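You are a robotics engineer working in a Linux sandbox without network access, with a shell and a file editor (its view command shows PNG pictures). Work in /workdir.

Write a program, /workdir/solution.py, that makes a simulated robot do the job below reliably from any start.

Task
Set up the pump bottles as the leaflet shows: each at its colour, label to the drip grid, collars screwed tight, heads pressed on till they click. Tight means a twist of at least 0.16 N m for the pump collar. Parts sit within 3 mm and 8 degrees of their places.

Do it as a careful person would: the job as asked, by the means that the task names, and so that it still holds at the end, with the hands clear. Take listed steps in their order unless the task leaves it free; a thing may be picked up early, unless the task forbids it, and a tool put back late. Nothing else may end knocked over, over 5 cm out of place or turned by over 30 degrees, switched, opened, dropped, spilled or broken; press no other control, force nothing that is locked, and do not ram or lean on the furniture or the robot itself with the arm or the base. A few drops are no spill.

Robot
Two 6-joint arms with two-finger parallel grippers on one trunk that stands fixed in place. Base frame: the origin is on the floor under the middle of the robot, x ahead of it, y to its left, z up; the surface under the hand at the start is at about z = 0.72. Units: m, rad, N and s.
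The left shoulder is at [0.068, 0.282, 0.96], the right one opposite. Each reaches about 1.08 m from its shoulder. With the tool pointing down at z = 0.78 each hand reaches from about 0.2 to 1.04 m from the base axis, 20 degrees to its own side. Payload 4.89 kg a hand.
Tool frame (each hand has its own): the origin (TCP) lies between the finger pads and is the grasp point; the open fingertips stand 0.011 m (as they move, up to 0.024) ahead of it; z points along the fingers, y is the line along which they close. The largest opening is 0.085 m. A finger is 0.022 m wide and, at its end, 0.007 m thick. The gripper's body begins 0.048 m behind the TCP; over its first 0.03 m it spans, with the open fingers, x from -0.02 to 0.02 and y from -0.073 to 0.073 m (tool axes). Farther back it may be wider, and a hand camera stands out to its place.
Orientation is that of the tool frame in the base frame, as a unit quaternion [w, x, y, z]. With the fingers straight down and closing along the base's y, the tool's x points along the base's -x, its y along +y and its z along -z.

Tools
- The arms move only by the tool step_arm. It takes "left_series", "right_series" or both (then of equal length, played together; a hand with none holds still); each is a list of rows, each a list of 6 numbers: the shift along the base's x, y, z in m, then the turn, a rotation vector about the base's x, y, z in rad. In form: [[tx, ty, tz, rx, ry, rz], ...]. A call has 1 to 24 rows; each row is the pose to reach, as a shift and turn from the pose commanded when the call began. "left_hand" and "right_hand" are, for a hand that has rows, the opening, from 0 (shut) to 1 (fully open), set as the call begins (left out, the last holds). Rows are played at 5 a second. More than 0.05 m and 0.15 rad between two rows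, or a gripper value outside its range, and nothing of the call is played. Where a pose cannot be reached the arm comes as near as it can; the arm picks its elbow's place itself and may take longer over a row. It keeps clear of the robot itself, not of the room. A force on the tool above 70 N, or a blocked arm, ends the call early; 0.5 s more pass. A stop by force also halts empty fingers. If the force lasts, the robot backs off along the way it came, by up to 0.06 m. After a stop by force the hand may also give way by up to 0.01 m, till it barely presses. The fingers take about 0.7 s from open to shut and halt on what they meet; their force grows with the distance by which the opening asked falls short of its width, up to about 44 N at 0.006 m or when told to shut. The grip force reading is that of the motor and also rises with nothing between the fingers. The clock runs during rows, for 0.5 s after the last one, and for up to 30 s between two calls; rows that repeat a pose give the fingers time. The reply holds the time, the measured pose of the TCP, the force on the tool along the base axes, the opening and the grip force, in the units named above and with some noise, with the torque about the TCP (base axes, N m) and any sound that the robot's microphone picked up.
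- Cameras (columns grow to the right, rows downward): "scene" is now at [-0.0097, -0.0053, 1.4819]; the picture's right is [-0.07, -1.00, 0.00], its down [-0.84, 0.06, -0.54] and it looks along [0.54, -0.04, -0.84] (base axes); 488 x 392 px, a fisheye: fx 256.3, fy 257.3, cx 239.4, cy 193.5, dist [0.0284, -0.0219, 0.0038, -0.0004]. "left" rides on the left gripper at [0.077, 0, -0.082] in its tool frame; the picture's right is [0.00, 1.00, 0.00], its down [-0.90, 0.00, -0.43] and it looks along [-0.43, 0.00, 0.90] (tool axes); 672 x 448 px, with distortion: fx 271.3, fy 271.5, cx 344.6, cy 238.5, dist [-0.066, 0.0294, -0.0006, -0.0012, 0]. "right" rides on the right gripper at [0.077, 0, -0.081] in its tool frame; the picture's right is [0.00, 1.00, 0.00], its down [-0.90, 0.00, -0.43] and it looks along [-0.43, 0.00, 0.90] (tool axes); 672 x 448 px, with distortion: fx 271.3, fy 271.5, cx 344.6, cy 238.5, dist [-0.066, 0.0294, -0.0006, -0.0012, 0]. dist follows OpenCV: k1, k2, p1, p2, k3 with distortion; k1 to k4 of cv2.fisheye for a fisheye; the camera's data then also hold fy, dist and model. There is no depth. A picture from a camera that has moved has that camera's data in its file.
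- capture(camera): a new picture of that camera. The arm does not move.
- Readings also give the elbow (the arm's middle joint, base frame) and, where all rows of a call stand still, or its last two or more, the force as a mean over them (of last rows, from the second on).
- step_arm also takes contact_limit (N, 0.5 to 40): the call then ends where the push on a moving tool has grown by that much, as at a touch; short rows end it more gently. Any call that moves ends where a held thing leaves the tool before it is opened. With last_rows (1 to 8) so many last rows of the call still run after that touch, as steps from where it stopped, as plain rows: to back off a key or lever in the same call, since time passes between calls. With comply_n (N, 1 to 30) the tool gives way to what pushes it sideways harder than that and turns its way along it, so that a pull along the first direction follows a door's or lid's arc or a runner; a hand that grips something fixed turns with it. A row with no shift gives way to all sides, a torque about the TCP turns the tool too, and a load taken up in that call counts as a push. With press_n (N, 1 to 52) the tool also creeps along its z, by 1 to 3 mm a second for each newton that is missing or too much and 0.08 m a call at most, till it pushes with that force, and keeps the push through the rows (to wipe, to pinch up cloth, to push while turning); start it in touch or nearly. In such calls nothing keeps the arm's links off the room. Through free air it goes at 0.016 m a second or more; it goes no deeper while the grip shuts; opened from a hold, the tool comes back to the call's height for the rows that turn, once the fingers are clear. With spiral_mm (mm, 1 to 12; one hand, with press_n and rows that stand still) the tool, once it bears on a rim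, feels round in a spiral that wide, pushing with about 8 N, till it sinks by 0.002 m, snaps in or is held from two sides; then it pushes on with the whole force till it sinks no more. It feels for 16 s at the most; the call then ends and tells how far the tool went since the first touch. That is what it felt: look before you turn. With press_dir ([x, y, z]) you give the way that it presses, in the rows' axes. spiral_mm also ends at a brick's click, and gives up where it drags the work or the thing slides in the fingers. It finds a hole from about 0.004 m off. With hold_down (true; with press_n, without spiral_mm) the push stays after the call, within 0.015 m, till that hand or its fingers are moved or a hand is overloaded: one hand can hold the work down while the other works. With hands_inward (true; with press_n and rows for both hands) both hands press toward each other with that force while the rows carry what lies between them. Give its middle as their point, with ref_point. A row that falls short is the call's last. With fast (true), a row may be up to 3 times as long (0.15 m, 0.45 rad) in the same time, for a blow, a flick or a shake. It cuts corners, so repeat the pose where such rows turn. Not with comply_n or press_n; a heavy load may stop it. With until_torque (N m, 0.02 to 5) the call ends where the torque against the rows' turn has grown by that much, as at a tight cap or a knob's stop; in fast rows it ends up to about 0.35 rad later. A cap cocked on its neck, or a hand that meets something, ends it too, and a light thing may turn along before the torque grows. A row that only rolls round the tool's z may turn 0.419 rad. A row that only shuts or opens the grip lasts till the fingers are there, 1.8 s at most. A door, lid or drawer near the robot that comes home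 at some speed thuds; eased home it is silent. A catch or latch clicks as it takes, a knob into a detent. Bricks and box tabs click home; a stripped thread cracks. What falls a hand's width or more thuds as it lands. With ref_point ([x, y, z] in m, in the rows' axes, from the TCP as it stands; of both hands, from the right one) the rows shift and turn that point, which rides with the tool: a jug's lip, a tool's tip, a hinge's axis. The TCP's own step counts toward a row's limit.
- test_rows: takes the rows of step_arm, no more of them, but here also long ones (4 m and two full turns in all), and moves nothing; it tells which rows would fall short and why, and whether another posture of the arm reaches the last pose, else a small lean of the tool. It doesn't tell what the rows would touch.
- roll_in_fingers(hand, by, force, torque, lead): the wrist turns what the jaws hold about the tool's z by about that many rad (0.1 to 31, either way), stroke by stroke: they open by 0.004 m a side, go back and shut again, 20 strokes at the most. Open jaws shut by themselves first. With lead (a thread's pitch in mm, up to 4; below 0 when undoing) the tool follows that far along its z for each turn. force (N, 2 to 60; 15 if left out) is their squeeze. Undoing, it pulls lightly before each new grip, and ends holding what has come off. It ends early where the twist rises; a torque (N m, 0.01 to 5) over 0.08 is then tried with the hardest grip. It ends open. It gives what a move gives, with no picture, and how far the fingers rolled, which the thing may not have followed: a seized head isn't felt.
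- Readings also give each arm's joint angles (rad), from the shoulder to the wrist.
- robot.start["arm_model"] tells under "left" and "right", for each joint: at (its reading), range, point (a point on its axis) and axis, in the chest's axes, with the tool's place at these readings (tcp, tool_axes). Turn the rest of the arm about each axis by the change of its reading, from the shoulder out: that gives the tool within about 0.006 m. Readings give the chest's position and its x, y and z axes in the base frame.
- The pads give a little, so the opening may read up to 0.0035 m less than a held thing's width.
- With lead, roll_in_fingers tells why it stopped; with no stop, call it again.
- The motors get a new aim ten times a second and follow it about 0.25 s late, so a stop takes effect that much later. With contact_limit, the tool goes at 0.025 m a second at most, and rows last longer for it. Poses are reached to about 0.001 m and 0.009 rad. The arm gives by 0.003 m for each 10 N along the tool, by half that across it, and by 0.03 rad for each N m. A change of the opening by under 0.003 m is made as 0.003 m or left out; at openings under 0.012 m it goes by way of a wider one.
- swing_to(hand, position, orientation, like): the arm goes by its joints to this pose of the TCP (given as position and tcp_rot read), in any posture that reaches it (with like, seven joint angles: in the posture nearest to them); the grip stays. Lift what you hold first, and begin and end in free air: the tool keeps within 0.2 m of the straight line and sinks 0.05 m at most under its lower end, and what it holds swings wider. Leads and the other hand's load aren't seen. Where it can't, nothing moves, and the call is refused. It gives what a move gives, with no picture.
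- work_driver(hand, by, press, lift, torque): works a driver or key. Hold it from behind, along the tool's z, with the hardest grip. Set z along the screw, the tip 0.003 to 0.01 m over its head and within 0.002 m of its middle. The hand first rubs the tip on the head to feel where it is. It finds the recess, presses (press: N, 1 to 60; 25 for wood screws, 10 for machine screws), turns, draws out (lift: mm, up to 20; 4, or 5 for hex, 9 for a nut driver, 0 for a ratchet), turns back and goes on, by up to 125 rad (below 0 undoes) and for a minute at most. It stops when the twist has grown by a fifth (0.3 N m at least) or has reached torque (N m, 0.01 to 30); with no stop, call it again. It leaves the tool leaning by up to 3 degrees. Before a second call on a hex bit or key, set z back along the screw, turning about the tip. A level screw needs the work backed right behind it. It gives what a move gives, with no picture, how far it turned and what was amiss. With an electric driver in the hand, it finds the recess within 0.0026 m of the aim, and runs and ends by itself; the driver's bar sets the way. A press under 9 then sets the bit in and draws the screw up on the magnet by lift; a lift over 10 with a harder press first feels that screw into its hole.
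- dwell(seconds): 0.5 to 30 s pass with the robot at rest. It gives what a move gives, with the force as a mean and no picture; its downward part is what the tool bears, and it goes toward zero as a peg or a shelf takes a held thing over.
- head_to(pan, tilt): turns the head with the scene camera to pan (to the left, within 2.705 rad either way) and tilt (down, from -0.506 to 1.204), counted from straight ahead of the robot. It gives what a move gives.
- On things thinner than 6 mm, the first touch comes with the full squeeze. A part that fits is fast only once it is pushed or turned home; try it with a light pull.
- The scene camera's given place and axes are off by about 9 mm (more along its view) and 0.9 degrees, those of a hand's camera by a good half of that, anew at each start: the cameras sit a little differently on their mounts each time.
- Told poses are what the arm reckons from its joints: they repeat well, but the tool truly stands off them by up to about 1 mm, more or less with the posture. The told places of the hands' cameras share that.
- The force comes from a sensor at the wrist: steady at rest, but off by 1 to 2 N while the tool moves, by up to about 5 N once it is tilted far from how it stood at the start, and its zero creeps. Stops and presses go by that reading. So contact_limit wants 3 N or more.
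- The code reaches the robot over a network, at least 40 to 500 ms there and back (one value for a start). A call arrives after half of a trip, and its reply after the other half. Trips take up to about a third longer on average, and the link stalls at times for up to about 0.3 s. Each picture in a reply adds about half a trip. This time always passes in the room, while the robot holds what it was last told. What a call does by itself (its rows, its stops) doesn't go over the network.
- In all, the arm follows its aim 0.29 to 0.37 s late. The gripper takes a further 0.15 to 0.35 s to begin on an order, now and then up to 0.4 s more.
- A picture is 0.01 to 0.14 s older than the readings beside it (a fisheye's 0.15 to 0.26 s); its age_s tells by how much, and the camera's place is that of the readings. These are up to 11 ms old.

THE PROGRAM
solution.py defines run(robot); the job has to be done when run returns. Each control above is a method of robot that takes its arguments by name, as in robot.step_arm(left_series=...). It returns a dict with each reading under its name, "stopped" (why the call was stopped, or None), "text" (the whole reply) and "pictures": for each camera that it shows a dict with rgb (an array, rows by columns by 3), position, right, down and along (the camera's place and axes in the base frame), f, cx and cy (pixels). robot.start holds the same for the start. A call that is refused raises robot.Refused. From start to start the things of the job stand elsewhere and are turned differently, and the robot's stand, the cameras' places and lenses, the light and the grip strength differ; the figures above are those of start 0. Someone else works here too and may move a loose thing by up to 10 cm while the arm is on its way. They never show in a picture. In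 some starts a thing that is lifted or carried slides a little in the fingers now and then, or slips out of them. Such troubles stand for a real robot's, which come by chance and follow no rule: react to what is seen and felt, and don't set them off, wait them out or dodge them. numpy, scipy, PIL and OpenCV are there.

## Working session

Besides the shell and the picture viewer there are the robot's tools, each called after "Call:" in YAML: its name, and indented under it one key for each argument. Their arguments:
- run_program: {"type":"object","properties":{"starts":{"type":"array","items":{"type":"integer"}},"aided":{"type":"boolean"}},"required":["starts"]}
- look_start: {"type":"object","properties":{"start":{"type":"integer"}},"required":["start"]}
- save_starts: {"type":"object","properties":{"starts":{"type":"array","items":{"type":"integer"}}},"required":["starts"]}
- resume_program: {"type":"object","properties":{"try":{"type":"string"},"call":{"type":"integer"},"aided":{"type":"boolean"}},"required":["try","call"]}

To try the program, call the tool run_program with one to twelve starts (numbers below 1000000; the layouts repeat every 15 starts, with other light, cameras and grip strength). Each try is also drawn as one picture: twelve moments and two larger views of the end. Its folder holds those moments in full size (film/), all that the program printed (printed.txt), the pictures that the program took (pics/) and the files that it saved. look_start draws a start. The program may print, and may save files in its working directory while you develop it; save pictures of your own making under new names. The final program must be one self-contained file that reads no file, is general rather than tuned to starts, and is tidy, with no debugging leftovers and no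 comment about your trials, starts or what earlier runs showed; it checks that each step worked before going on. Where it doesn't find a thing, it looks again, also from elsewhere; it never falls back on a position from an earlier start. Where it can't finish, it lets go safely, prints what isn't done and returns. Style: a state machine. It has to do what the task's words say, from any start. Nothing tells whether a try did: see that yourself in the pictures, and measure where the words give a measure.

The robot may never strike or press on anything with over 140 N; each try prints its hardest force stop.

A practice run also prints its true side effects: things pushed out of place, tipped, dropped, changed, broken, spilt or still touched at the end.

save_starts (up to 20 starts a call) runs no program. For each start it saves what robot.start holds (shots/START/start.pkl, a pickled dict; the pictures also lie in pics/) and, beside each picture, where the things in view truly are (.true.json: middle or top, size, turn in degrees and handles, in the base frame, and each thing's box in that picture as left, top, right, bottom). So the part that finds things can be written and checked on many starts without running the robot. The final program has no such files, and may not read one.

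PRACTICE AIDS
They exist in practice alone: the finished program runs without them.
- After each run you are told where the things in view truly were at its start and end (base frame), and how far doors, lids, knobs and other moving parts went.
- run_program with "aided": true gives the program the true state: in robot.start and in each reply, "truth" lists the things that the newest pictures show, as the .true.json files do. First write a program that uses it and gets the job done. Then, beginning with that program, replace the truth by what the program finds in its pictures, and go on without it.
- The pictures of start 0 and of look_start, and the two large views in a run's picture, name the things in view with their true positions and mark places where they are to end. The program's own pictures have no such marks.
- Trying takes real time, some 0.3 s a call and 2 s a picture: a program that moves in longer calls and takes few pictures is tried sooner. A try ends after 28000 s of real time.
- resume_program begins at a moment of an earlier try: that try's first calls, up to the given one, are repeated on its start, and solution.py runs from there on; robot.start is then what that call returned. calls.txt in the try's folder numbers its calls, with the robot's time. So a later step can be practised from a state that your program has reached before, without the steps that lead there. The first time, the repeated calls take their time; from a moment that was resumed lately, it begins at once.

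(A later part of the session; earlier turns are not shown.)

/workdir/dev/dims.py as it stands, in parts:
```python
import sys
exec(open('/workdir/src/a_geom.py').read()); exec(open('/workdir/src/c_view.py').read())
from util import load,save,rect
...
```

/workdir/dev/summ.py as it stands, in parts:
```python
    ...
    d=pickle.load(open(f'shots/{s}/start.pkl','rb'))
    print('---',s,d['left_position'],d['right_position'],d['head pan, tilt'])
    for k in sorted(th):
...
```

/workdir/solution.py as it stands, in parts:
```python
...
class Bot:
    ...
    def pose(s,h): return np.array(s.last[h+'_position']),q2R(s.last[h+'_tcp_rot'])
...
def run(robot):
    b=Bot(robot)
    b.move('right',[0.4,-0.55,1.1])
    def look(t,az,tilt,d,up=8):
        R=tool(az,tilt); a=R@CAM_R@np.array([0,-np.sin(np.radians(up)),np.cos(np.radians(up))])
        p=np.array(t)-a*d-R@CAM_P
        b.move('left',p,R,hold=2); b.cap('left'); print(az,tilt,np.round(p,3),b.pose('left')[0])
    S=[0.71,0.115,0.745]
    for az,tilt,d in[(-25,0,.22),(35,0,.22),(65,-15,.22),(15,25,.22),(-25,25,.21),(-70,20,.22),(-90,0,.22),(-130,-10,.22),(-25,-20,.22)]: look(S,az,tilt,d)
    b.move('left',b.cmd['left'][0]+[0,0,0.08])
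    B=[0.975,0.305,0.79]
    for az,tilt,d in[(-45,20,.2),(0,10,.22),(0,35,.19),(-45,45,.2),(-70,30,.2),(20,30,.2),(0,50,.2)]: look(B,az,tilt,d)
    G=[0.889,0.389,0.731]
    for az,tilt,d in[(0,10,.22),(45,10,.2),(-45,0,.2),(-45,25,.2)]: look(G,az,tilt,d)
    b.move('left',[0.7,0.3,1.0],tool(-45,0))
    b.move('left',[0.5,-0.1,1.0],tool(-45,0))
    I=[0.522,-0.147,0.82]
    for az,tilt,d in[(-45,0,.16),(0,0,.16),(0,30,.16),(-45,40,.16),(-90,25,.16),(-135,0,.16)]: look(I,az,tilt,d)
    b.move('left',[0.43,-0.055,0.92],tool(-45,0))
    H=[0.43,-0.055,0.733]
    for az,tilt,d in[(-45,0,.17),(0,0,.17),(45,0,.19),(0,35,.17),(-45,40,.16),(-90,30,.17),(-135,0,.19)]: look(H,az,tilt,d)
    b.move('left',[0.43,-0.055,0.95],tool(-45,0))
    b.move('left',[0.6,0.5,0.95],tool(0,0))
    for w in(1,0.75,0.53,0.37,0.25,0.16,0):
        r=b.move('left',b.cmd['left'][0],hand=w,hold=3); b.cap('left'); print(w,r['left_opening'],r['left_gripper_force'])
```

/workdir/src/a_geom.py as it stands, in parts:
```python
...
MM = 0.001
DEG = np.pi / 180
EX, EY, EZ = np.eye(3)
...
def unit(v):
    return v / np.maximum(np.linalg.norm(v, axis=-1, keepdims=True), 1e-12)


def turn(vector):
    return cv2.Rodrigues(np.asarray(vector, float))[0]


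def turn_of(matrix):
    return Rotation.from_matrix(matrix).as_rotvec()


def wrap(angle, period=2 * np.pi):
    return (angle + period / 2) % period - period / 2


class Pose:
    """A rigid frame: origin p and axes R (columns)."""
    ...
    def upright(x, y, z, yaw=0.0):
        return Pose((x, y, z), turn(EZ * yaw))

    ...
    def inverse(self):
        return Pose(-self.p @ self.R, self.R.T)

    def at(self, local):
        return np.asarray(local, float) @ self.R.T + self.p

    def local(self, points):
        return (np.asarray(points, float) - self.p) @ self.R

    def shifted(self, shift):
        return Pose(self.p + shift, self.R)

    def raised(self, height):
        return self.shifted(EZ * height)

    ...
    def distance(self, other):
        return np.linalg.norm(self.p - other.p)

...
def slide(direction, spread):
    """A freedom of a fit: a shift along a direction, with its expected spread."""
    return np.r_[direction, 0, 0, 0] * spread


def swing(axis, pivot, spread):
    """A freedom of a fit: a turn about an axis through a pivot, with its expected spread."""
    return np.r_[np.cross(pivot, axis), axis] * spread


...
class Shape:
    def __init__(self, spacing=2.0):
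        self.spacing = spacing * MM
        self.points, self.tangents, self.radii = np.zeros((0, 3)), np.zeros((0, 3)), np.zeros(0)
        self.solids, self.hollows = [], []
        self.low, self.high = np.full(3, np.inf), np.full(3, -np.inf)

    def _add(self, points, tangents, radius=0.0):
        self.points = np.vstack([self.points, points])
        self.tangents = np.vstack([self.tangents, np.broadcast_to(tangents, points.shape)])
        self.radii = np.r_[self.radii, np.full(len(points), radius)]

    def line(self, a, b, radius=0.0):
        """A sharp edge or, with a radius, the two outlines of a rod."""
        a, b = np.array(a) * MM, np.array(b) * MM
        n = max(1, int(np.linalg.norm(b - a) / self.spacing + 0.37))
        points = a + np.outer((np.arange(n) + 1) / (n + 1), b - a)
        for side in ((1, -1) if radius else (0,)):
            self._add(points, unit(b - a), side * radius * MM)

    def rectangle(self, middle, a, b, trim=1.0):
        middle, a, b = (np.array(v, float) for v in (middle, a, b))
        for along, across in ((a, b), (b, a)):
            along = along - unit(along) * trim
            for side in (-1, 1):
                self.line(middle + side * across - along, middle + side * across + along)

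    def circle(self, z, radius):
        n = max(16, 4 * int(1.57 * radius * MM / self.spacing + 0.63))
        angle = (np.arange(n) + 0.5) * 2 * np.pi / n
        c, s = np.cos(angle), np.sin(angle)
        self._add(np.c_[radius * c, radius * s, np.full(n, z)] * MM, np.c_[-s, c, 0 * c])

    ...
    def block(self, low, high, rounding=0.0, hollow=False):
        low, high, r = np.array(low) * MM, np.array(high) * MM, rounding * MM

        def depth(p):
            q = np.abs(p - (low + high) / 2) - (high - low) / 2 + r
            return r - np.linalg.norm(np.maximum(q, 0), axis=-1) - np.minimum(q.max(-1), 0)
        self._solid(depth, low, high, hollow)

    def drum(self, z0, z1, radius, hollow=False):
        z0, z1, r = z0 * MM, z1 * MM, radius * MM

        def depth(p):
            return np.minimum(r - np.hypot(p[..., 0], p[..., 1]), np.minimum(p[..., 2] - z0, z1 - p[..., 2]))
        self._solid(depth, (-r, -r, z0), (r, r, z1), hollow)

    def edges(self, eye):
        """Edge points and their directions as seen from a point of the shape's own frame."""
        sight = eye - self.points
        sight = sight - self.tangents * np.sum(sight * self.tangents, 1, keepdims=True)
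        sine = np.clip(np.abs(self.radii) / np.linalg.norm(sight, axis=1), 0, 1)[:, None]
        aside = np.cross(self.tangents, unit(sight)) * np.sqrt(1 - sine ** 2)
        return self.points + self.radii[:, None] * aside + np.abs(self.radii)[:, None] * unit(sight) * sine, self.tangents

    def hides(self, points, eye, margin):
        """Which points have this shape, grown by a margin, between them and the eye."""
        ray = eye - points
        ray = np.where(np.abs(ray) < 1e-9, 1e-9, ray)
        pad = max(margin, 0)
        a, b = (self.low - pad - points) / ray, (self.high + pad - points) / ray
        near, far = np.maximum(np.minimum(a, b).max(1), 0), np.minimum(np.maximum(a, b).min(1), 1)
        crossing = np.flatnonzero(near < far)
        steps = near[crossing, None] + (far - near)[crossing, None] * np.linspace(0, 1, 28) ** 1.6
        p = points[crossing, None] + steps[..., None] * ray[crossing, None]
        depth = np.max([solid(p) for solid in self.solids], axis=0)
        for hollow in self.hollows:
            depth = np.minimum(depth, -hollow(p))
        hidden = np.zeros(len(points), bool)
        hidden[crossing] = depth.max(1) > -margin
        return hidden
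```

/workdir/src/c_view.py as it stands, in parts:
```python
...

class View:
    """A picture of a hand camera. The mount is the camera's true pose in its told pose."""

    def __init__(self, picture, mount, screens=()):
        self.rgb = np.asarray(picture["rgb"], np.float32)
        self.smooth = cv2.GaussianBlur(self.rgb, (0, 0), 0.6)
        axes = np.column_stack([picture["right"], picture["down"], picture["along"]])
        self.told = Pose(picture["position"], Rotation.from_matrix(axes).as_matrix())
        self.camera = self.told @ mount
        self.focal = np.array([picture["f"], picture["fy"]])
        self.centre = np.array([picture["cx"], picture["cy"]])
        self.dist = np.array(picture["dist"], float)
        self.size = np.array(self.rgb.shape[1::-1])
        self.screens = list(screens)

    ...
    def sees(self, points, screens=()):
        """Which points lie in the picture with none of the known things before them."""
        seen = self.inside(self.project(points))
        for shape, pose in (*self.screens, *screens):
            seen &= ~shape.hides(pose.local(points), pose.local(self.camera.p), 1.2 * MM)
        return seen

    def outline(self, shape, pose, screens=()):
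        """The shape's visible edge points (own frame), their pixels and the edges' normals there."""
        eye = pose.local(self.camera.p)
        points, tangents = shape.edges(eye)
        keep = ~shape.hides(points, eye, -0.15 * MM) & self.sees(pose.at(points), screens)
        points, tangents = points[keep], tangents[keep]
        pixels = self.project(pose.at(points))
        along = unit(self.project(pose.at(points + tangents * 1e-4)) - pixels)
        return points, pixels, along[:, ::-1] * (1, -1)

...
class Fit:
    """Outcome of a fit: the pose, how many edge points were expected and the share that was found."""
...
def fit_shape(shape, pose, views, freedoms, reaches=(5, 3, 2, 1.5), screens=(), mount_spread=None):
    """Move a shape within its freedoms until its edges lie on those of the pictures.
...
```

```bash
cd /workdir; python3 - <<'E'
import re
s=open('src/a_geom.py').read()
s=s.replace('''        self.points, self.tangents, self.radii = np.zeros((0, 3)), np.zeros((0, 3)), np.zeros(0)
''','''        self.points, self.tangents, self.facings = np.zeros((3, 0, 3))
        self.radii = np.zeros(0)
''')
s=s.replace('''    def _add(self, points, tangents, radius=0.0):
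''','''    def _add(self, points, tangents, radius=0.0, facing=(0, 0, 0)):
''').replace('''        self.radii = np.r_[self.radii, np.full(len(points), radius)]
''','''        self.facings = np.vstack([self.facings, np.broadcast_to(facing, points.shape)])
        self.radii = np.r_[self.radii, np.full(len(points), radius)]
''').replace('''    def line(self, a, b, radius=0.0):
        """A sharp edge or, with a radius, the two outlines of a rod."""''','''    def line(self, a, b, radius=0.0, facing=(0, 0, 0)):
        """A sharp edge or, with a radius, the outlines of a rod (of its quarter that faces one way)."""''').replace("side * radius * MM)","side * radius * MM, facing)")
s=s.replace('''    def drum(self''','''    def rounded_block(self, low, high, rounding):
        """A solid block with its outline."""
        self.block(low, high, rounding)
        middle, half = np.add(low, high) / 2, np.subtract(high, low) / 2 - rounding
        for axis, first, second in itertools.product(range(3), (-1, 1), (-1, 1)):
            facing, along = np.roll([0, first, second], axis), np.eye(3)[axis]
            self.line(middle + (facing - along) * half, middle + (facing + along) * half, rounding, unit(facing))

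    def drum(self''')
a=s.index('    def edges('); b=s.index('    def hides(')
s=s[:a]+'''    def edges(self, eye):
        """The edge points that show from a point of the shape's own frame, and their directions."""
        sight = eye - self.points
        sight = sight - self.tangents * np.sum(sight * self.tangents, 1, keepdims=True)
        sine = np.clip(np.abs(self.radii) / np.linalg.norm(sight, axis=1), 0, 1)[:, None]
        aside = np.cross(self.tangents, unit(sight)) * np.sign(self.radii)[:, None]
        outward = aside * np.sqrt(1 - sine ** 2) + unit(sight) * sine
        points = self.points + np.abs(self.radii)[:, None] * outward
        shown = np.sum((outward - 0.7 * self.facings) * self.facings, 1) >= 0
        shown &= ~self.hides(points, eye, -0.15 * MM)
        return points[shown], self.tangents[shown]

'''+s[b:]
open('src/a_geom.py','w').write(s)
s=open('src/c_view.py').read()
s=s.replace('''        eye = pose.local(self.camera.p)
        points, tangents = shape.edges(eye)
        keep = ~shape.hides(points, eye, -0.15 * MM) & self.sees(pose.at(points), screens)
''','''        points, tangents = shape.edges(pose.local(self.camera.p))
        keep = self.sees(pose.at(points), screens)
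''')
open('src/c_view.py','w').write(s)
E
cat > src/b_shapes.py <<'E'


# ----------------------------------------------------------------------------------------------
# The things of the job. Each stands on its frame's origin; label, spout and grid face its -y.
# ----------------------------------------------------------------------------------------------

TABLE_Z = 0.720
TRAY_Z = TABLE_Z + 4 * MM
RACK_Z = TABLE_Z + 93 * MM
POCKET_X = (-75.0, 0.0, 75.0)
POCKET_Y = 32.15
GRID_Y = -43.0
STAND_FLOOR = 11.0
STAND_TOP = 40.0
BOTTLE_HEIGHT = 114.0


def stand_shape():
    s = Shape(4)
    s.block((-117, -2, 0), (117, 69, STAND_TOP))
    s.block((-117, -68.7, 0), (117, 69, STAND_FLOOR))
    s.block((-100.5, GRID_Y - 23.5, 0), (100.5, GRID_Y + 23.5, 16.6))
    s.block((-95.8, GRID_Y - 18.8, STAND_FLOOR), (95.8, GRID_Y + 18.8, 30), hollow=True)
    for x in POCKET_X:
        s.block((x - 23.2, POCKET_Y - 23.2, STAND_FLOOR), (x + 23.2, POCKET_Y + 23.2, 60), hollow=True)
        s.rectangle((x, POCKET_Y, STAND_TOP), (23.2, 0, 0), (0, 23.2, 0))
        s.rectangle((x, 1.87, STAND_TOP + 0.2), (20, 0, 0), (0, 4.27, 0))
        s.line((x - 19, -2.4, 24.4), (x + 19, -2.4, 24.4))
        for side in (-20, 20):
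            s.line((x + side, -2.4, 24.4), (x + side, -2.4, STAND_TOP))
    s.line((-117, 69, STAND_TOP), (117, 69, STAND_TOP))
    for side in (-117, 117):
        s.line((side, -2, STAND_TOP), (side, 69, STAND_TOP))
        s.line((side, -68.7, STAND_FLOOR), (side, -2, STAND_FLOOR))
    s.rectangle((0, GRID_Y, 16.6), (95.8, 0, 0), (0, 18.8, 0))
    s.rectangle((0, GRID_Y, 16.6), (100.5, 0, 0), (0, 23.5, 0))
    return s


def grid_shape():
    s = Shape(6)
    s.rounded_block((-95, -18, 0), (95, 18, 14), 1.0)
    for x in np.arange(-9, 10) * 9.32:
        s.rectangle((x, 0, 14), (2.25, 0, 0), (0, 16, 0))
    return s


def bottle_shape():
    s = Shape(3)
    s.rounded_block((-22.55, -22.55, 0), (22.55, 22.55, 98.2), 5.4)
    s.rectangle((0, -22.7, 64), (16.6, 0, 0), (0, 0, 21.15))
    s.spacing = 1.5 * MM
    s.drum(97, BOTTLE_HEIGHT, 12)
    s.drum(98, 120, 8, hollow=True)
    s.circle(BOTTLE_HEIGHT, 8)
    s.circle(BOTTLE_HEIGHT - 0.3, 12)
    s.line((0, 0, 100), (0, 0, 113), 12)
    return s


def insert_shape():
    """Its origin is under the flange."""
    s = Shape(1.5)
    for bottom, top, radius in ((0, 3, 11.85), (3, 16.2, 7.05), (16.2, 30.3, 3.5)):
        s.drum(bottom, top, radius)
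        s.circle(top - (0.8 if bottom == 0 else 0), radius)
        s.line((0, 0, bottom), (0, 0, top), radius)
    s.drum(-30, 0, 7.5)
    s.drum(-84, 0, 2.3)
    s.line((0, 0, -84), (0, 0, -40), 2.3)
    return s


def collar_shape():
    s = Shape(1.5)
    s.drum(0, 17, 15.15)
    s.drum(-1, 30, 7.3, hollow=True)
    s.circle(17, 15.15)
    s.circle(17, 7.3)
    return s


def head_shape():
    s = Shape(1.5)
    s.drum(0, 16, 10.35)
    s.block((-2.8, -29, 10.05), (2.8, 0, 15.65), 2.8)
    s.circle(16, 10.35)
    s.circle(0, 10.35)
    s.line((0, 0, 0), (0, 0, 16), 10.35)
    s.line((0, -11, 12.85), (0, -25, 12.85), 2.8)
    return s


def fingertip(opening):
    """How far the fingertips stand ahead of the TCP at this opening."""
    link = 57.15 * MM
    return 24.3 * MM - link + np.sqrt(link ** 2 - (opening / 2 - 5.2 * MM) ** 2)


def gripper_shape(opening):
    """In the tool's frame."""
    s = Shape()
    half, tip = opening / 2 / MM, fingertip(opening) / MM
    for side in (-1, 1):
        for width, inner, outer, back, front in ((11, half, half + 7.5, tip - 38, tip),
                                                 (8, half + 1, half + 13.5, tip - 50, tip - 7),
                                                 (19, half + 2, half + 17, tip - 60, tip - 42),
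                                                 (19, min(half + 2, half / 2 + 9), 70, tip - 100, tip - 54)):
            s.block((-width, min(side * inner, side * outer), back), (width, max(side * inner, side * outer), front))
    s.block((-30, -40, -130), (30, 40, -68))
    return s


STAND, GRID, BOTTLE = stand_shape(), grid_shape(), bottle_shape()
INSERT, COLLAR, HEAD = insert_shape(), collar_shape(), head_shape()
E
cat > src/e_arm.py <<'E'


# ----------------------------------------------------------------------------------------------
# The working arm and its camera
# ----------------------------------------------------------------------------------------------

FULL_OPENING = 0.085


def tool_axes(heading, tilt=0.0):
    """The tool pointing down, then leant by tilt toward a heading; its camera trails behind."""
    return turn(EZ * heading) @ turn(-EY * tilt) @ np.diag([-1.0, 1.0, -1.0])


class Arm:
    def __init__(self, robot, side):
        self.robot, self.side = robot, side
        self.reply = robot.start
        self.pose = self.measured()
        self.mount = Pose()
        self.told_mounts = []
        self._note_camera(robot.start["pictures"][side])

    def reading(self, name):
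        return np.array(self.reply[f"{self.side}_{name}"])

    def measured(self):
        w, x, y, z = self.reading("tcp_rot")
        return Pose(self.reading("position"), Rotation.from_quat([x, y, z, w]).as_matrix())

    @property
    def opening(self):
        return float(self.reading("opening"))

    def _note_camera(self, picture):
        """Average the camera's told place on the tool; it then gives the tool's pose with less noise."""
        told = told_pose(picture)
        self.told_mounts.append(self.measured().inverse() @ told)
        turns = Rotation.from_matrix([m.R for m in self.told_mounts])
        self.told_mount = Pose(np.median([m.p for m in self.told_mounts], 0), turns.mean().as_matrix())
        self.pose = told @ self.told_mount.inverse()

    def look(self):
        picture = self.robot.capture(camera=self.side)["pictures"][self.side]
        self._note_camera(picture)
        return View(picture, self.mount, [(gripper_shape(self.opening), self.pose)])

    def call(self, control, **arguments):
        self.reply = getattr(self.robot, control)(**arguments)
        self.pose = self.measured()
        return self.reply

    def play(self, poses, opening=None, **options):
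        """Play poses as rows; tells whether they ran to their end."""
        for first in range(0, len(poses), 24):
            batch = poses[first:first + 24]
            options[f"{self.side}_series"] = [np.r_[p.p - self.pose.p, turn_of(p.R @ self.pose.R.T)].tolist() for p in batch]
            if opening is not None:
                options[f"{self.side}_hand"] = float(np.clip(opening / FULL_OPENING, 0, 1))
            if self.call("step_arm", **options)["stopped"]:
                return False
            if self.pose.distance(batch[-1]) < 1.5 * MM and "press_n" not in options:
                self.pose = batch[-1]
        return True

    def move(self, *goals, stride=0.04, rest=1, opening=None, **options):
        """Go through the goals in straight lines, a stride for each row, and rest at the last."""
        poses, start = [], self.pose
        for goal in goals:
            spin = turn_of(goal.R @ start.R.T)
            n = int(max(start.distance(goal) / stride, np.linalg.norm(spin) / 0.14)) + 1
            poses += [Pose(start.p + (goal.p - start.p) * k / n, turn(spin * k / n) @ start.R) for k in range(1, n + 1)]
            start = goal
        return self.play(poses + [start] * rest, opening, **options)

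    def set_fingers(self, opening):
        return self.play([self.pose], opening)
E
python3 - <<'E'
s=open('/workdir/src/c_view.py').read()
s=s.replace('''class View:''','''def told_pose(picture):
    axes = np.column_stack([picture["right"], picture["down"], picture["along"]])
    return Pose(picture["position"], Rotation.from_matrix(axes).as_matrix())


class View:''').replace('''        axes = np.column_stack([picture["right"], picture["down"], picture["along"]])
        self.told = Pose(picture["position"], Rotation.from_matrix(axes).as_matrix())
''','''        self.told = told_pose(picture)
''')
open('/workdir/src/c_view.py','w').write(s)
E
cat > dev/exp1.py <<'E'

def truth(robot):
    T={}
    for t in robot.start['truth']: T.setdefault(t['name'],[]).append(t)
    return T
def tp(t,z): return Pose.upright(*t['centre'][:2],z,t['yaw']*DEG)
def planar(pose,yaw=True): return [slide(EX,5*MM),slide(EY,5*MM),slide(EZ,0.3*MM)]+([swing(EZ,pose.p,3*DEG)] if yaw else [])
def fmt(p): return '%s yaw %.2f lean %.2f'%((p.p*1e3).round(2),p.yaw/DEG,p.lean/DEG)
def rep(n,f): print('  fit',n,fmt(f.pose),'n',f.count,'sup %.2f sc %.2f'%(f.support,f.scatter))
def stretch(T):
    z=T.R[:,2]; w=T.p-z*0.242-np.array([0.06,0.42,0.96])
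    r=np.hypot(w[0],w[1]); az=np.arctan2(w[1],w[0])+np.arcsin(0.134/r)
    a=np.array([-np.sin(az),np.cos(az),0]); e=unit(np.cross(z,a)); v=w-e*0.1
    return np.linalg.norm(v-a*(v@a))
class X:
    def __init__(s,robot):
        s.r=robot; s.a=Arm(robot,'left')
    def say(s,n):
        r=s.a.reply; extra=[l for l in r['text'].split('\n') if not l.startswith(('left_','right_','chest','head pan','clock','left joints','right joints'))]
        print(n,'t',r['clock'],'p',(s.a.reading('position')*1e3).round(1),'F',r['left_ft_force'],'T',r['left_ft_torque'],'o',r['left_opening'],'g',r['left_gripper_force'],r['stopped'] or '',extra or '')
    def vp(s,t,az,tilt,d,up=8):
        R=tool_axes(az,tilt); c=Pose((0,0,0),R)@s.a.told_mount; ax=c.R@np.array([0,-np.sin(up*DEG),np.cos(up*DEG)])
        return Pose(np.array(t)-ax*d-c.p,R)
    def travel(s,T,z=0.93,**k):
        a=s.a; up=lambda P:Pose([*P.p[:2],max(P.p[2],z)],P.R)
        a.move(up(a.pose),up(T),T,**k)
    def calib(s,S):
        V=[]
        for az,tilt in((-90,0),(-25,25),(45,0),(-25,-10)):
            s.a.move(s.vp(S.at((0,0,0.025)),az*DEG,tilt*DEG,0.22),rest=2); V.append(s.a.look())
        f=fit_shape(STAND,S,V,planar(S),(10,8,6,4,3,2,1.5,1.5),mount_spread=np.r_[[5*MM]*3,[1*DEG]*3]); rep('stand',f)
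        s.a.mount=f.mount; print('mount',(f.mount.p*1e3).round(2),(turn_of(f.mount.R)/DEG).round(2)); return f.pose
    def held(s,shape,inhand,v,name,grip):
        P=s.a.pose@inhand; T=s.a.pose
        fr=[slide(T.R[:,0],2*MM),slide(T.R[:,1],1*MM),slide(T.R[:,2],2*MM),swing(T.R[:,1],P.at(grip),3*DEG),swing(P.R[:,2],P.p,1*DEG),swing(T.R[:,0],P.at(grip),0.5*DEG)]
        f=fit_shape(shape,P,[v],fr,(8,5,3,2,1.5)); d=inhand.inverse()@s.a.pose.inverse()@f.pose
        print('  held',name,'d',(d.p*1e3).round(2),(turn_of(d.R)/DEG).round(2),'n',f.count,'sup %.2f'%f.support)
        return s.a.pose.inverse()@f.pose
def run(robot):
    x=X(robot); a=x.a; T=truth(robot)
    r=Arm(robot,'right'); r.move(Pose([0.35,-0.55,1.1],r.pose.R))
    S=x.calib(tp(T['bamboo bottle stand'][0],TABLE_Z))
    placed=[]
    # grid
    G=tp(T['drip grid'][0],TRAY_Z); G=Pose.upright(*G.p,wrap(G.yaw+135*DEG,np.pi)-135*DEG)
    for tilt in np.arange(0,30,2)*DEG:
        R=tool_axes(G.yaw+np.pi,tilt); g=Pose(G.at((0,0,0.007))+EZ*0.008*np.sin(tilt)-R[:,2]*fingertip(0.036),R)
        if stretch(g.raised(0.08))<0.803: break
    x.travel(g.raised(0.07)); v=a.look(); f=fit_shape(GRID,G,[v],planar(G),(3,2,1.5)); rep('grid',f); G=f.pose
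    R=tool_axes(G.yaw+np.pi,tilt); g=Pose(G.at((0,0,0.007))+EZ*0.008*np.sin(tilt)-R[:,2]*fingertip(0.036),R)
    a.move(g,opening=0.052,stride=0.02); x.say('at grid'); v=a.look(); f=fit_shape(GRID,G,[v],planar(G),(3,2,1.5)); rep('grid',f)
    inh=a.pose.inverse()@f.pose; a.set_fingers(0); x.say('shut'); inh=x.held(GRID,inh,a.look(),'grid',(0,0,.01))
    a.move(a.pose.raised(0.05),stride=0.02); x.say('lift'); inh=x.held(GRID,inh,a.look(),'grid',(0,0,.01))
    seat=lambda S:S@Pose(np.array([0,GRID_Y,STAND_FLOOR])*MM)
    x.travel((seat(S)@inh.inverse()).raised(0.025),z=0.85); x.say('over'); v=a.look(); inh=x.held(GRID,inh,v,'grid',(0,0,.01))
    f=fit_shape(STAND,S,[v],planar(S),screens=[(GRID,a.pose@inh)]); rep('stand',f); S=f.pose
    g=seat(S)@inh.inverse(); a.move(g.raised(0.009)); a.move(g.raised(-0.004),stride=0.002,contact_limit=4); x.say('down'); print('   rel',(a.pose.p-g.p)*1e3)
    a.set_fingers(0.046); a.move(a.pose.raised(0.07)); v=a.look(); f=fit_shape(GRID,seat(S),[v],planar(seat(S))+[slide(EZ,3*MM)],(3,2,1.5)); rep('grid',f); print('   in stand',fmt(S.inverse()@f.pose))
    placed.append((GRID,f.pose))
    B={c:tp(T[c+' bottle'][0],TRAY_Z) for c in('orange','teal','purple')}; slot=dict(teal=0,orange=1,purple=2); PB={}
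    for c in list(B):
        P=B.pop(c); az=P.yaw+130*DEG; scr=[(BOTTLE,q) for q in B.values()]
        def grasp(P,tilt):
            R=tool_axes(az,tilt); fw=np.array([np.cos(az),np.sin(az),0])
            tip=P.at((0,0,0.0998))+EZ*(0.0075*np.sin(tilt)+0.004*(1-np.cos(tilt)))+fw*0.009*np.sin(tilt)
            return Pose(tip-R[:,2]*fingertip(0.024),R)
        for tilt in np.arange(20,61,5)*DEG:
            if stretch(grasp(P,tilt).raised(0.04))<0.803: break
        g=grasp(P,tilt); print(c,'tilt',tilt/DEG,stretch(g))
        x.travel(g.shifted(EZ*0.03-g.R[:,2]*0.04),opening=0.05); v=a.look(); f=fit_shape(BOTTLE,P,[v],planar(P),screens=scr); rep(c,f); P=f.pose
        g=grasp(P,tilt); a.move(g,stride=0.02); x.say('at'); v=a.look(); f=fit_shape(BOTTLE,P,[v],planar(P),(3,2,1.5),screens=scr); rep(c,f)
        inh=a.pose.inverse()@f.pose; a.set_fingers(0); x.say('shut'); inh=x.held(BOTTLE,inh,a.look(),c,(0,0,.107))
        a.move(a.pose.shifted(EZ*0.04),stride=0.02); x.say('lift'); inh=x.held(BOTTLE,inh,a.look(),c,(0,0,.107))
        seat=lambda S:S@Pose(np.array([POCKET_X[slot[c]],POCKET_Y,STAND_FLOOR])*MM)
        g=seat(S)@inh.inverse(); a.move(a.pose.shifted([-0.06,0,0.09]),g.raised(0.13),g.raised(0.04),rest=2); x.say('over'); v=a.look(); inh=x.held(BOTTLE,inh,v,c,(0,0,.107))
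        f=fit_shape(STAND,S,[v],planar(S),screens=placed+[(BOTTLE,a.pose@inh)]); rep('stand',f); S=f.pose
        g=seat(S)@inh.inverse(); a.move(g.raised(0.033)); a.move(g.raised(-0.004),stride=0.003,contact_limit=4); x.say('down'); print('   rel',(a.pose.p-g.p)*1e3)
        a.set_fingers(0.04); a.move(a.pose.shifted(EZ*0.04-g.R[:,2]*0.03)); v=a.look(); f=fit_shape(BOTTLE,seat(S),[v],planar(seat(S))+[slide(EZ,3*MM)],screens=placed+[(STAND,S)]); print('   in stand',fmt(S.inverse()@f.pose),f.support)
        placed.append((BOTTLE,f.pose)); PB[slot[c]]=f.pose
    def top_grasp(P,az,tipz,w): return Pose(P.at((0,0,tipz))+EZ*fingertip(w),tool_axes(az))
    def pick(shape,P,az,tipz,w,name,yaw=False,scr=()):
        g=top_grasp(P,az,tipz,w); x.travel(g.raised(0.045),opening=w+0.02); v=a.look(); f=fit_shape(shape,P,[v],planar(P,yaw),screens=scr); rep(name,f); P=f.pose
        g=top_grasp(P,az,tipz,w); a.move(g,stride=0.02); x.say('at'); v=a.look(); f=fit_shape(shape,P,[v],planar(P,yaw),(3,2,1.5),screens=scr); rep(name,f)
        inh=a.pose.inverse()@f.pose; a.set_fingers(0); x.say('shut'); x.held(shape,inh,a.look(),name,(0,0,.01)); inh.p[1]=0
        return inh
    az=S.yaw+90*DEG; rack=Shape(); rack.block((-40,-20,-12),(40,20,-0.1))
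    for k in range(3):
        P=tp(T['pump insert'][k],RACK_Z); scr=[(rack,P.raised(-0.0015))]; P=Pose.upright(*P.p,S.yaw)
        inh=pick(INSERT,P,az,0.0045,0.014,'insert',scr=scr)
        a.move(a.pose.raised(0.105),stride=0.02); x.say('lift'); x.held(INSERT,inh,a.look(),'insert',(0,0,.01))
        g=Pose.upright(*PB[k].at((0,0,0.114)),S.yaw)@inh.inverse(); a.move(a.pose.raised(0.03),g.raised(0.1),rest=2); x.say('over'); v=a.look(); x.held(INSERT,inh,v,'insert',(0,0,.01))
        f=fit_shape(BOTTLE,PB[k],[v],planar(PB[k]),screens=[(STAND,S),(INSERT,a.pose@inh)]); rep('bottle',f); rep('was',Fit(PB[k],0,0,0,0))
        a.move(g.raised(0.04),stride=0.01); a.look(); a.move(g.raised(-0.004),stride=0.004,contact_limit=4); x.say('down'); print('   rel',(a.pose.p-g.p)*1e3)
        a.set_fingers(0.03); a.move(a.pose.raised(0.05)); v=a.look(); P=g@inh; f=fit_shape(INSERT,P,[v],planar(P,False)+[slide(EZ,2*MM)],screens=[(BOTTLE,PB[k].raised(-.0015))]); print('   on bottle',fmt(PB[k].inverse()@f.pose),f.support)
    for k in range(3):
        P=Pose.upright(*tp(T['pump collar'][k],TRAY_Z).p,S.yaw); inh=pick(COLLAR,P,az,0.002,0.032,'collar')
        a.move(a.pose.raised(0.03),stride=0.02); x.say('lift'); x.held(COLLAR,inh,a.look(),'collar',(0,0,.01))
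        g=Pose.upright(*PB[k].at((0,0,0.114)),S.yaw)@inh.inverse(); x.travel(g.raised(0.036),z=0.92,rest=2); x.say('over'); v=a.look(); x.held(COLLAR,inh,v,'collar',(0,0,.01))
        a.move(g.raised(-0.014),stride=0.003,contact_limit=4); x.say('down'); print('   rel',(a.pose.p-g.p)*1e3); a.look()
        for i in range(3):
            a.call('roll_in_fingers',hand='left',by=25,force=20,torque=0.2,lead=2.0+0.5*k); x.say('roll'); print('   rel',(a.pose.p-g.p)*1e3)
            v=a.look(); f=fit_shape(STAND,S,[v],planar(S),screens=placed); rep('stand',f)
            if 'twist' in a.reply['text'] or 'tight' in a.reply['text']: break
        a.move(a.pose.raised(0.05),opening=0.05); v=a.look(); P=(g@inh).raised(-0.011); f=fit_shape(COLLAR,P,[v],planar(P,False)+[slide(EZ,3*MM)]); print('   on bottle',fmt(PB[k].inverse()@f.pose),f.support)
    for k in range(3):
        P=tp(T['pump head'][k],TRAY_Z); P=Pose(P.at((0,0.0095,0)),P.R); inh=pick(HEAD,P,P.yaw+90*DEG,0.002,0.021,'head',True)
        a.move(a.pose.raised(0.03),stride=0.02); x.say('lift'); x.held(HEAD,inh,a.look(),'head',(0,0,.01))
        g=Pose.upright(*PB[k].at((0,0,0.1443)),S.yaw)@inh.inverse(); x.travel(g.raised(0.008),z=0.93,rest=2); x.say('over'); v=a.look(); x.held(HEAD,inh,v,'head',(0,0,.01))
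        a.move(g.raised(-0.014),stride=0.002,contact_limit=4); x.say('down'); print('   rel',(a.pose.p-g.p)*1e3); a.look()
        for n in(10,20,30,40,50):
            a.play([a.pose]*6,press_n=n); x.say('press %d'%n); print('   rel',(a.pose.p-g.p)*1e3)
            if 'click' in a.reply['text']: break
        a.look(); a.set_fingers(0.04); a.move(a.pose.raised(0.05)); v=a.look(); P=(g@inh).raised(-0.011); f=fit_shape(HEAD,P,[v],planar(P)+[slide(EZ,3*MM)]); print('   on bottle',fmt(PB[k].inverse()@f.pose),f.support)
    a.move(x.vp(S.at((0,0.032,0.13)),az,45*DEG,0.17)); a.look(); a.move(a.pose.raised(0.1))
E
cat src/a_geom.py src/b_shapes.py src/c_view.py src/e_arm.py dev/exp1.py > solution.py; python3 -c "import solution"
```

```text
(no output)
```

Call:
run_program:
  starts: [13]
  aided: true

```text
start 13: the program ran to its end; ended at 532 s after 239 calls; force stops 0; side effects: none; picture: runs/008_start13/film.png
truly, at the start (base frame, m): bamboo bottle stand middle [0.71, 0.115, 0.74], turned -115.0 degrees; teal bottle middle [0.975, 0.305, 0.781], turned -135.0 degrees; pump insert middle [0.568, -0.101, 0.786], turned -135.0 degrees; orange bottle middle [0.924, 0.253, 0.781], turned -135.0 degrees; pump insert middle [0.522, -0.147, 0.786], turned -135.0 degrees; purple bottle middle [1.026, 0.357, 0.781], turned -135.0 degrees; pump insert middle [0.476, -0.193, 0.786], turned -135.0 degrees; drip grid middle [0.889, 0.389, 0.731], turned -135.0 degrees; pump collar middle [0.506, -0.035, 0.732], turned -135.0 degrees; pump head middle [0.45, 0.021, 0.733], turned -135.0 degrees; pump collar middle [0.458, -0.083, 0.732], turned -135.0 degrees; pump head middle [0.402, -0.027, 0.733], turned -135.0 degrees; pump collar middle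 [0.41, -0.131, 0.732], turned -135.0 degrees; pump head middle [0.354, -0.075, 0.733], turned -135.0 degrees; pump bottle leaflet middle [0.884, -0.096, 0.853], turned -130.0 degrees; pump parts tray middle [0.462, -0.087, 0.766], turned -135.0 degrees
truly, at the end (base frame, m): bamboo bottle stand middle [0.709, 0.119, 0.74], turned -119.0 degrees; teal bottle middle [0.773, 0.169, 0.789], turned -119.0 degrees; pump insert middle [0.773, 0.169, 0.819], turned -138.0 degrees; orange bottle middle [0.737, 0.103, 0.789], turned -119.0 degrees; pump insert middle [0.736, 0.103, 0.819], turned -148.0 degrees; purple bottle middle [1.026, 0.356, 0.781], turned -139.0 degrees; pump insert middle [0.512, 0.058, 0.729], turned -149.0 degrees; drip grid middle [0.89, 0.389, 0.731], turned -135.0 degrees; pump collar middle [0.773, 0.169, 0.842], turned -146.0 degrees; pump head middle [0.764, 0.173, 0.877], turned -115.0 degrees; pump collar middle [0.737, 0.103, 0.842], turned -137.0 degrees; pump head middle [0.737, 0.105, 0.888], turned -107.0 degrees; pump collar middle [0.693, 0.046, 0.748], turned 74.0 degrees; pump head middle [0.706, 0.021, 0.751], turned -122.0 degrees; pump bottle leaflet middle [0.884, -0.096, 0.853], turned -130.0 degrees; pump parts tray middle [0.462, -0.087, 0.766], turned -135.0 degrees
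ot"]
   rel [-0.36373913 -0.56652794 -0.05546713]
press 10 t 485.0 p [739.1 100.9 902.3] F [-2.8, 1.0, 9.5] T [0.0, -0.14, 0.02] o 0.0209 g 38.1  
   rel [ 0.03626087 -0.86652794 -0.05546713]
press 20 t 486.9 p [739.9 100.7 900.9] F [-2.1, 1.8, 19.3] T [0.07, -0.12, 0.01] o 0.0205 g 37.9  
   rel [ 0.83626087 -1.06652794 -1.45546713]
press 30 t 488.9 p [741.4 100.6 898. ] F [-0.2, 0.5, 27.6] T [0.14, -0.14, 0.01] o 0.0205 g 37.8  
   rel [ 2.33626087 -1.16652794 -4.35546713]
press 40 t 490.9 p [742.1  99.8 889.1] F [-0.1, -0.7, 38.6] T [0.14, -0.12, 0.0] o 0.02 g 37.6  
   rel [  3.03626087  -1.96652794 -13.25546713]
press 50 t 492.9 p [742.6  99.8 886.5] F [-2.2, 0.8, 47.3] T [0.05, -0.1, 0.0] o 0.02 g 37.8  
   rel [  3.53626087  -1.96652794 -15.85546713]
   on bottle [  0.52   0.85 135.03] yaw 1.42 lean 0.00 0.43137254901960786
  fit head [360.93 -82.25 723.99] yaw -135.33 lean 0.00 n 102 sup 0.73 sc 0.36
at t 503.0 p [360.7 -82.9 750.2] F [-0.8, -0.7, -0.4] T [0.1, -0.13, 0.02] o 0.04 g 0.1  
  fit head [360.92 -82.39 723.99] yaw -135.93 lean 0.00 n 102 sup 0.66 sc 0.33
shut t 504.6 p [360.7 -82.9 750.1] F [-1.0, -0.6, -0.5] T [0.09, -0.16, 0.02] o 0.0209 g 37.4  
  held head d [ 0.18 -0.07  0.29] [-0.07 -0.01 -0.01] n 62 sup 0.65
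lift t 506.1 p [360.5 -82.5 780.5] F [-0.9, 0.1, -0.6] T [-0.01, -0.16, -0.01] o 0.0209 g 37.8  
  held head d [0.05 0.17 0.12] [0.29 0.04 0.57] n 62 sup 0.65
over t 510.5 p [705.9  32.3 909.2] F [-0.7, -0.2, -1.1] T [0.04, -0.12, 0.02] o 0.0209 g 37.6  
  held head d [ 0.08  0.13 -0.14] [-2.22  0.    0.48] n 62 sup 0.82
down t 514.1 p [705.5  33.  886.6] F [-1.0, -0.3, -0.6] T [0.06, -0.18, 0.03] o 0.0209 g 37.3  
   rel [  0.   0. -14.]
press 10 t 516.2 p [705.7  32.8 859.6] F [-0.7, -0.2, -0.1] T [0.04, -0.12, 0.03] o 0.0209 g 37.7  
   rel [ -0.06476614   0.10191259 -41.49727538]
press 20 t 518.2 p [705.4  32.5 823.5] F [-0.7, 0.5, 0.1] T [-0.06, -0.11, 0.01] o 0.0209 g 37.8  
   rel [ -0.36476614  -0.19808741 -77.59727538]
press 30 t 520.1 p [705.6  32.5 789.4] F [-1.1, -0.5, 2.6] T [0.11, -0.17, 0.01] o 0.0209 g 38.0  
   rel [  -0.16476614   -0.19808741 -111.69727538]
press 40 t 522.1 p [709.1  31.4 787. ] F [0.6, -0.3, 39.3] T [0.42, -0.04, 0.06] o 0.0209 g 38.1  
   rel [   3.33523386   -1.29808741 -114.09727538]
press 50 t 524.1 p [711.   30.8 786.5] F [2.2, -0.7, 50.5] T [0.64, -0.02, 0.05] o 0.0209 g 37.8  
   rel [   5.23523386   -1.89808741 -114.59727538]
   on bottle [  0.    0.  133.3] yaw -0.22 lean 0.00 0.0
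```

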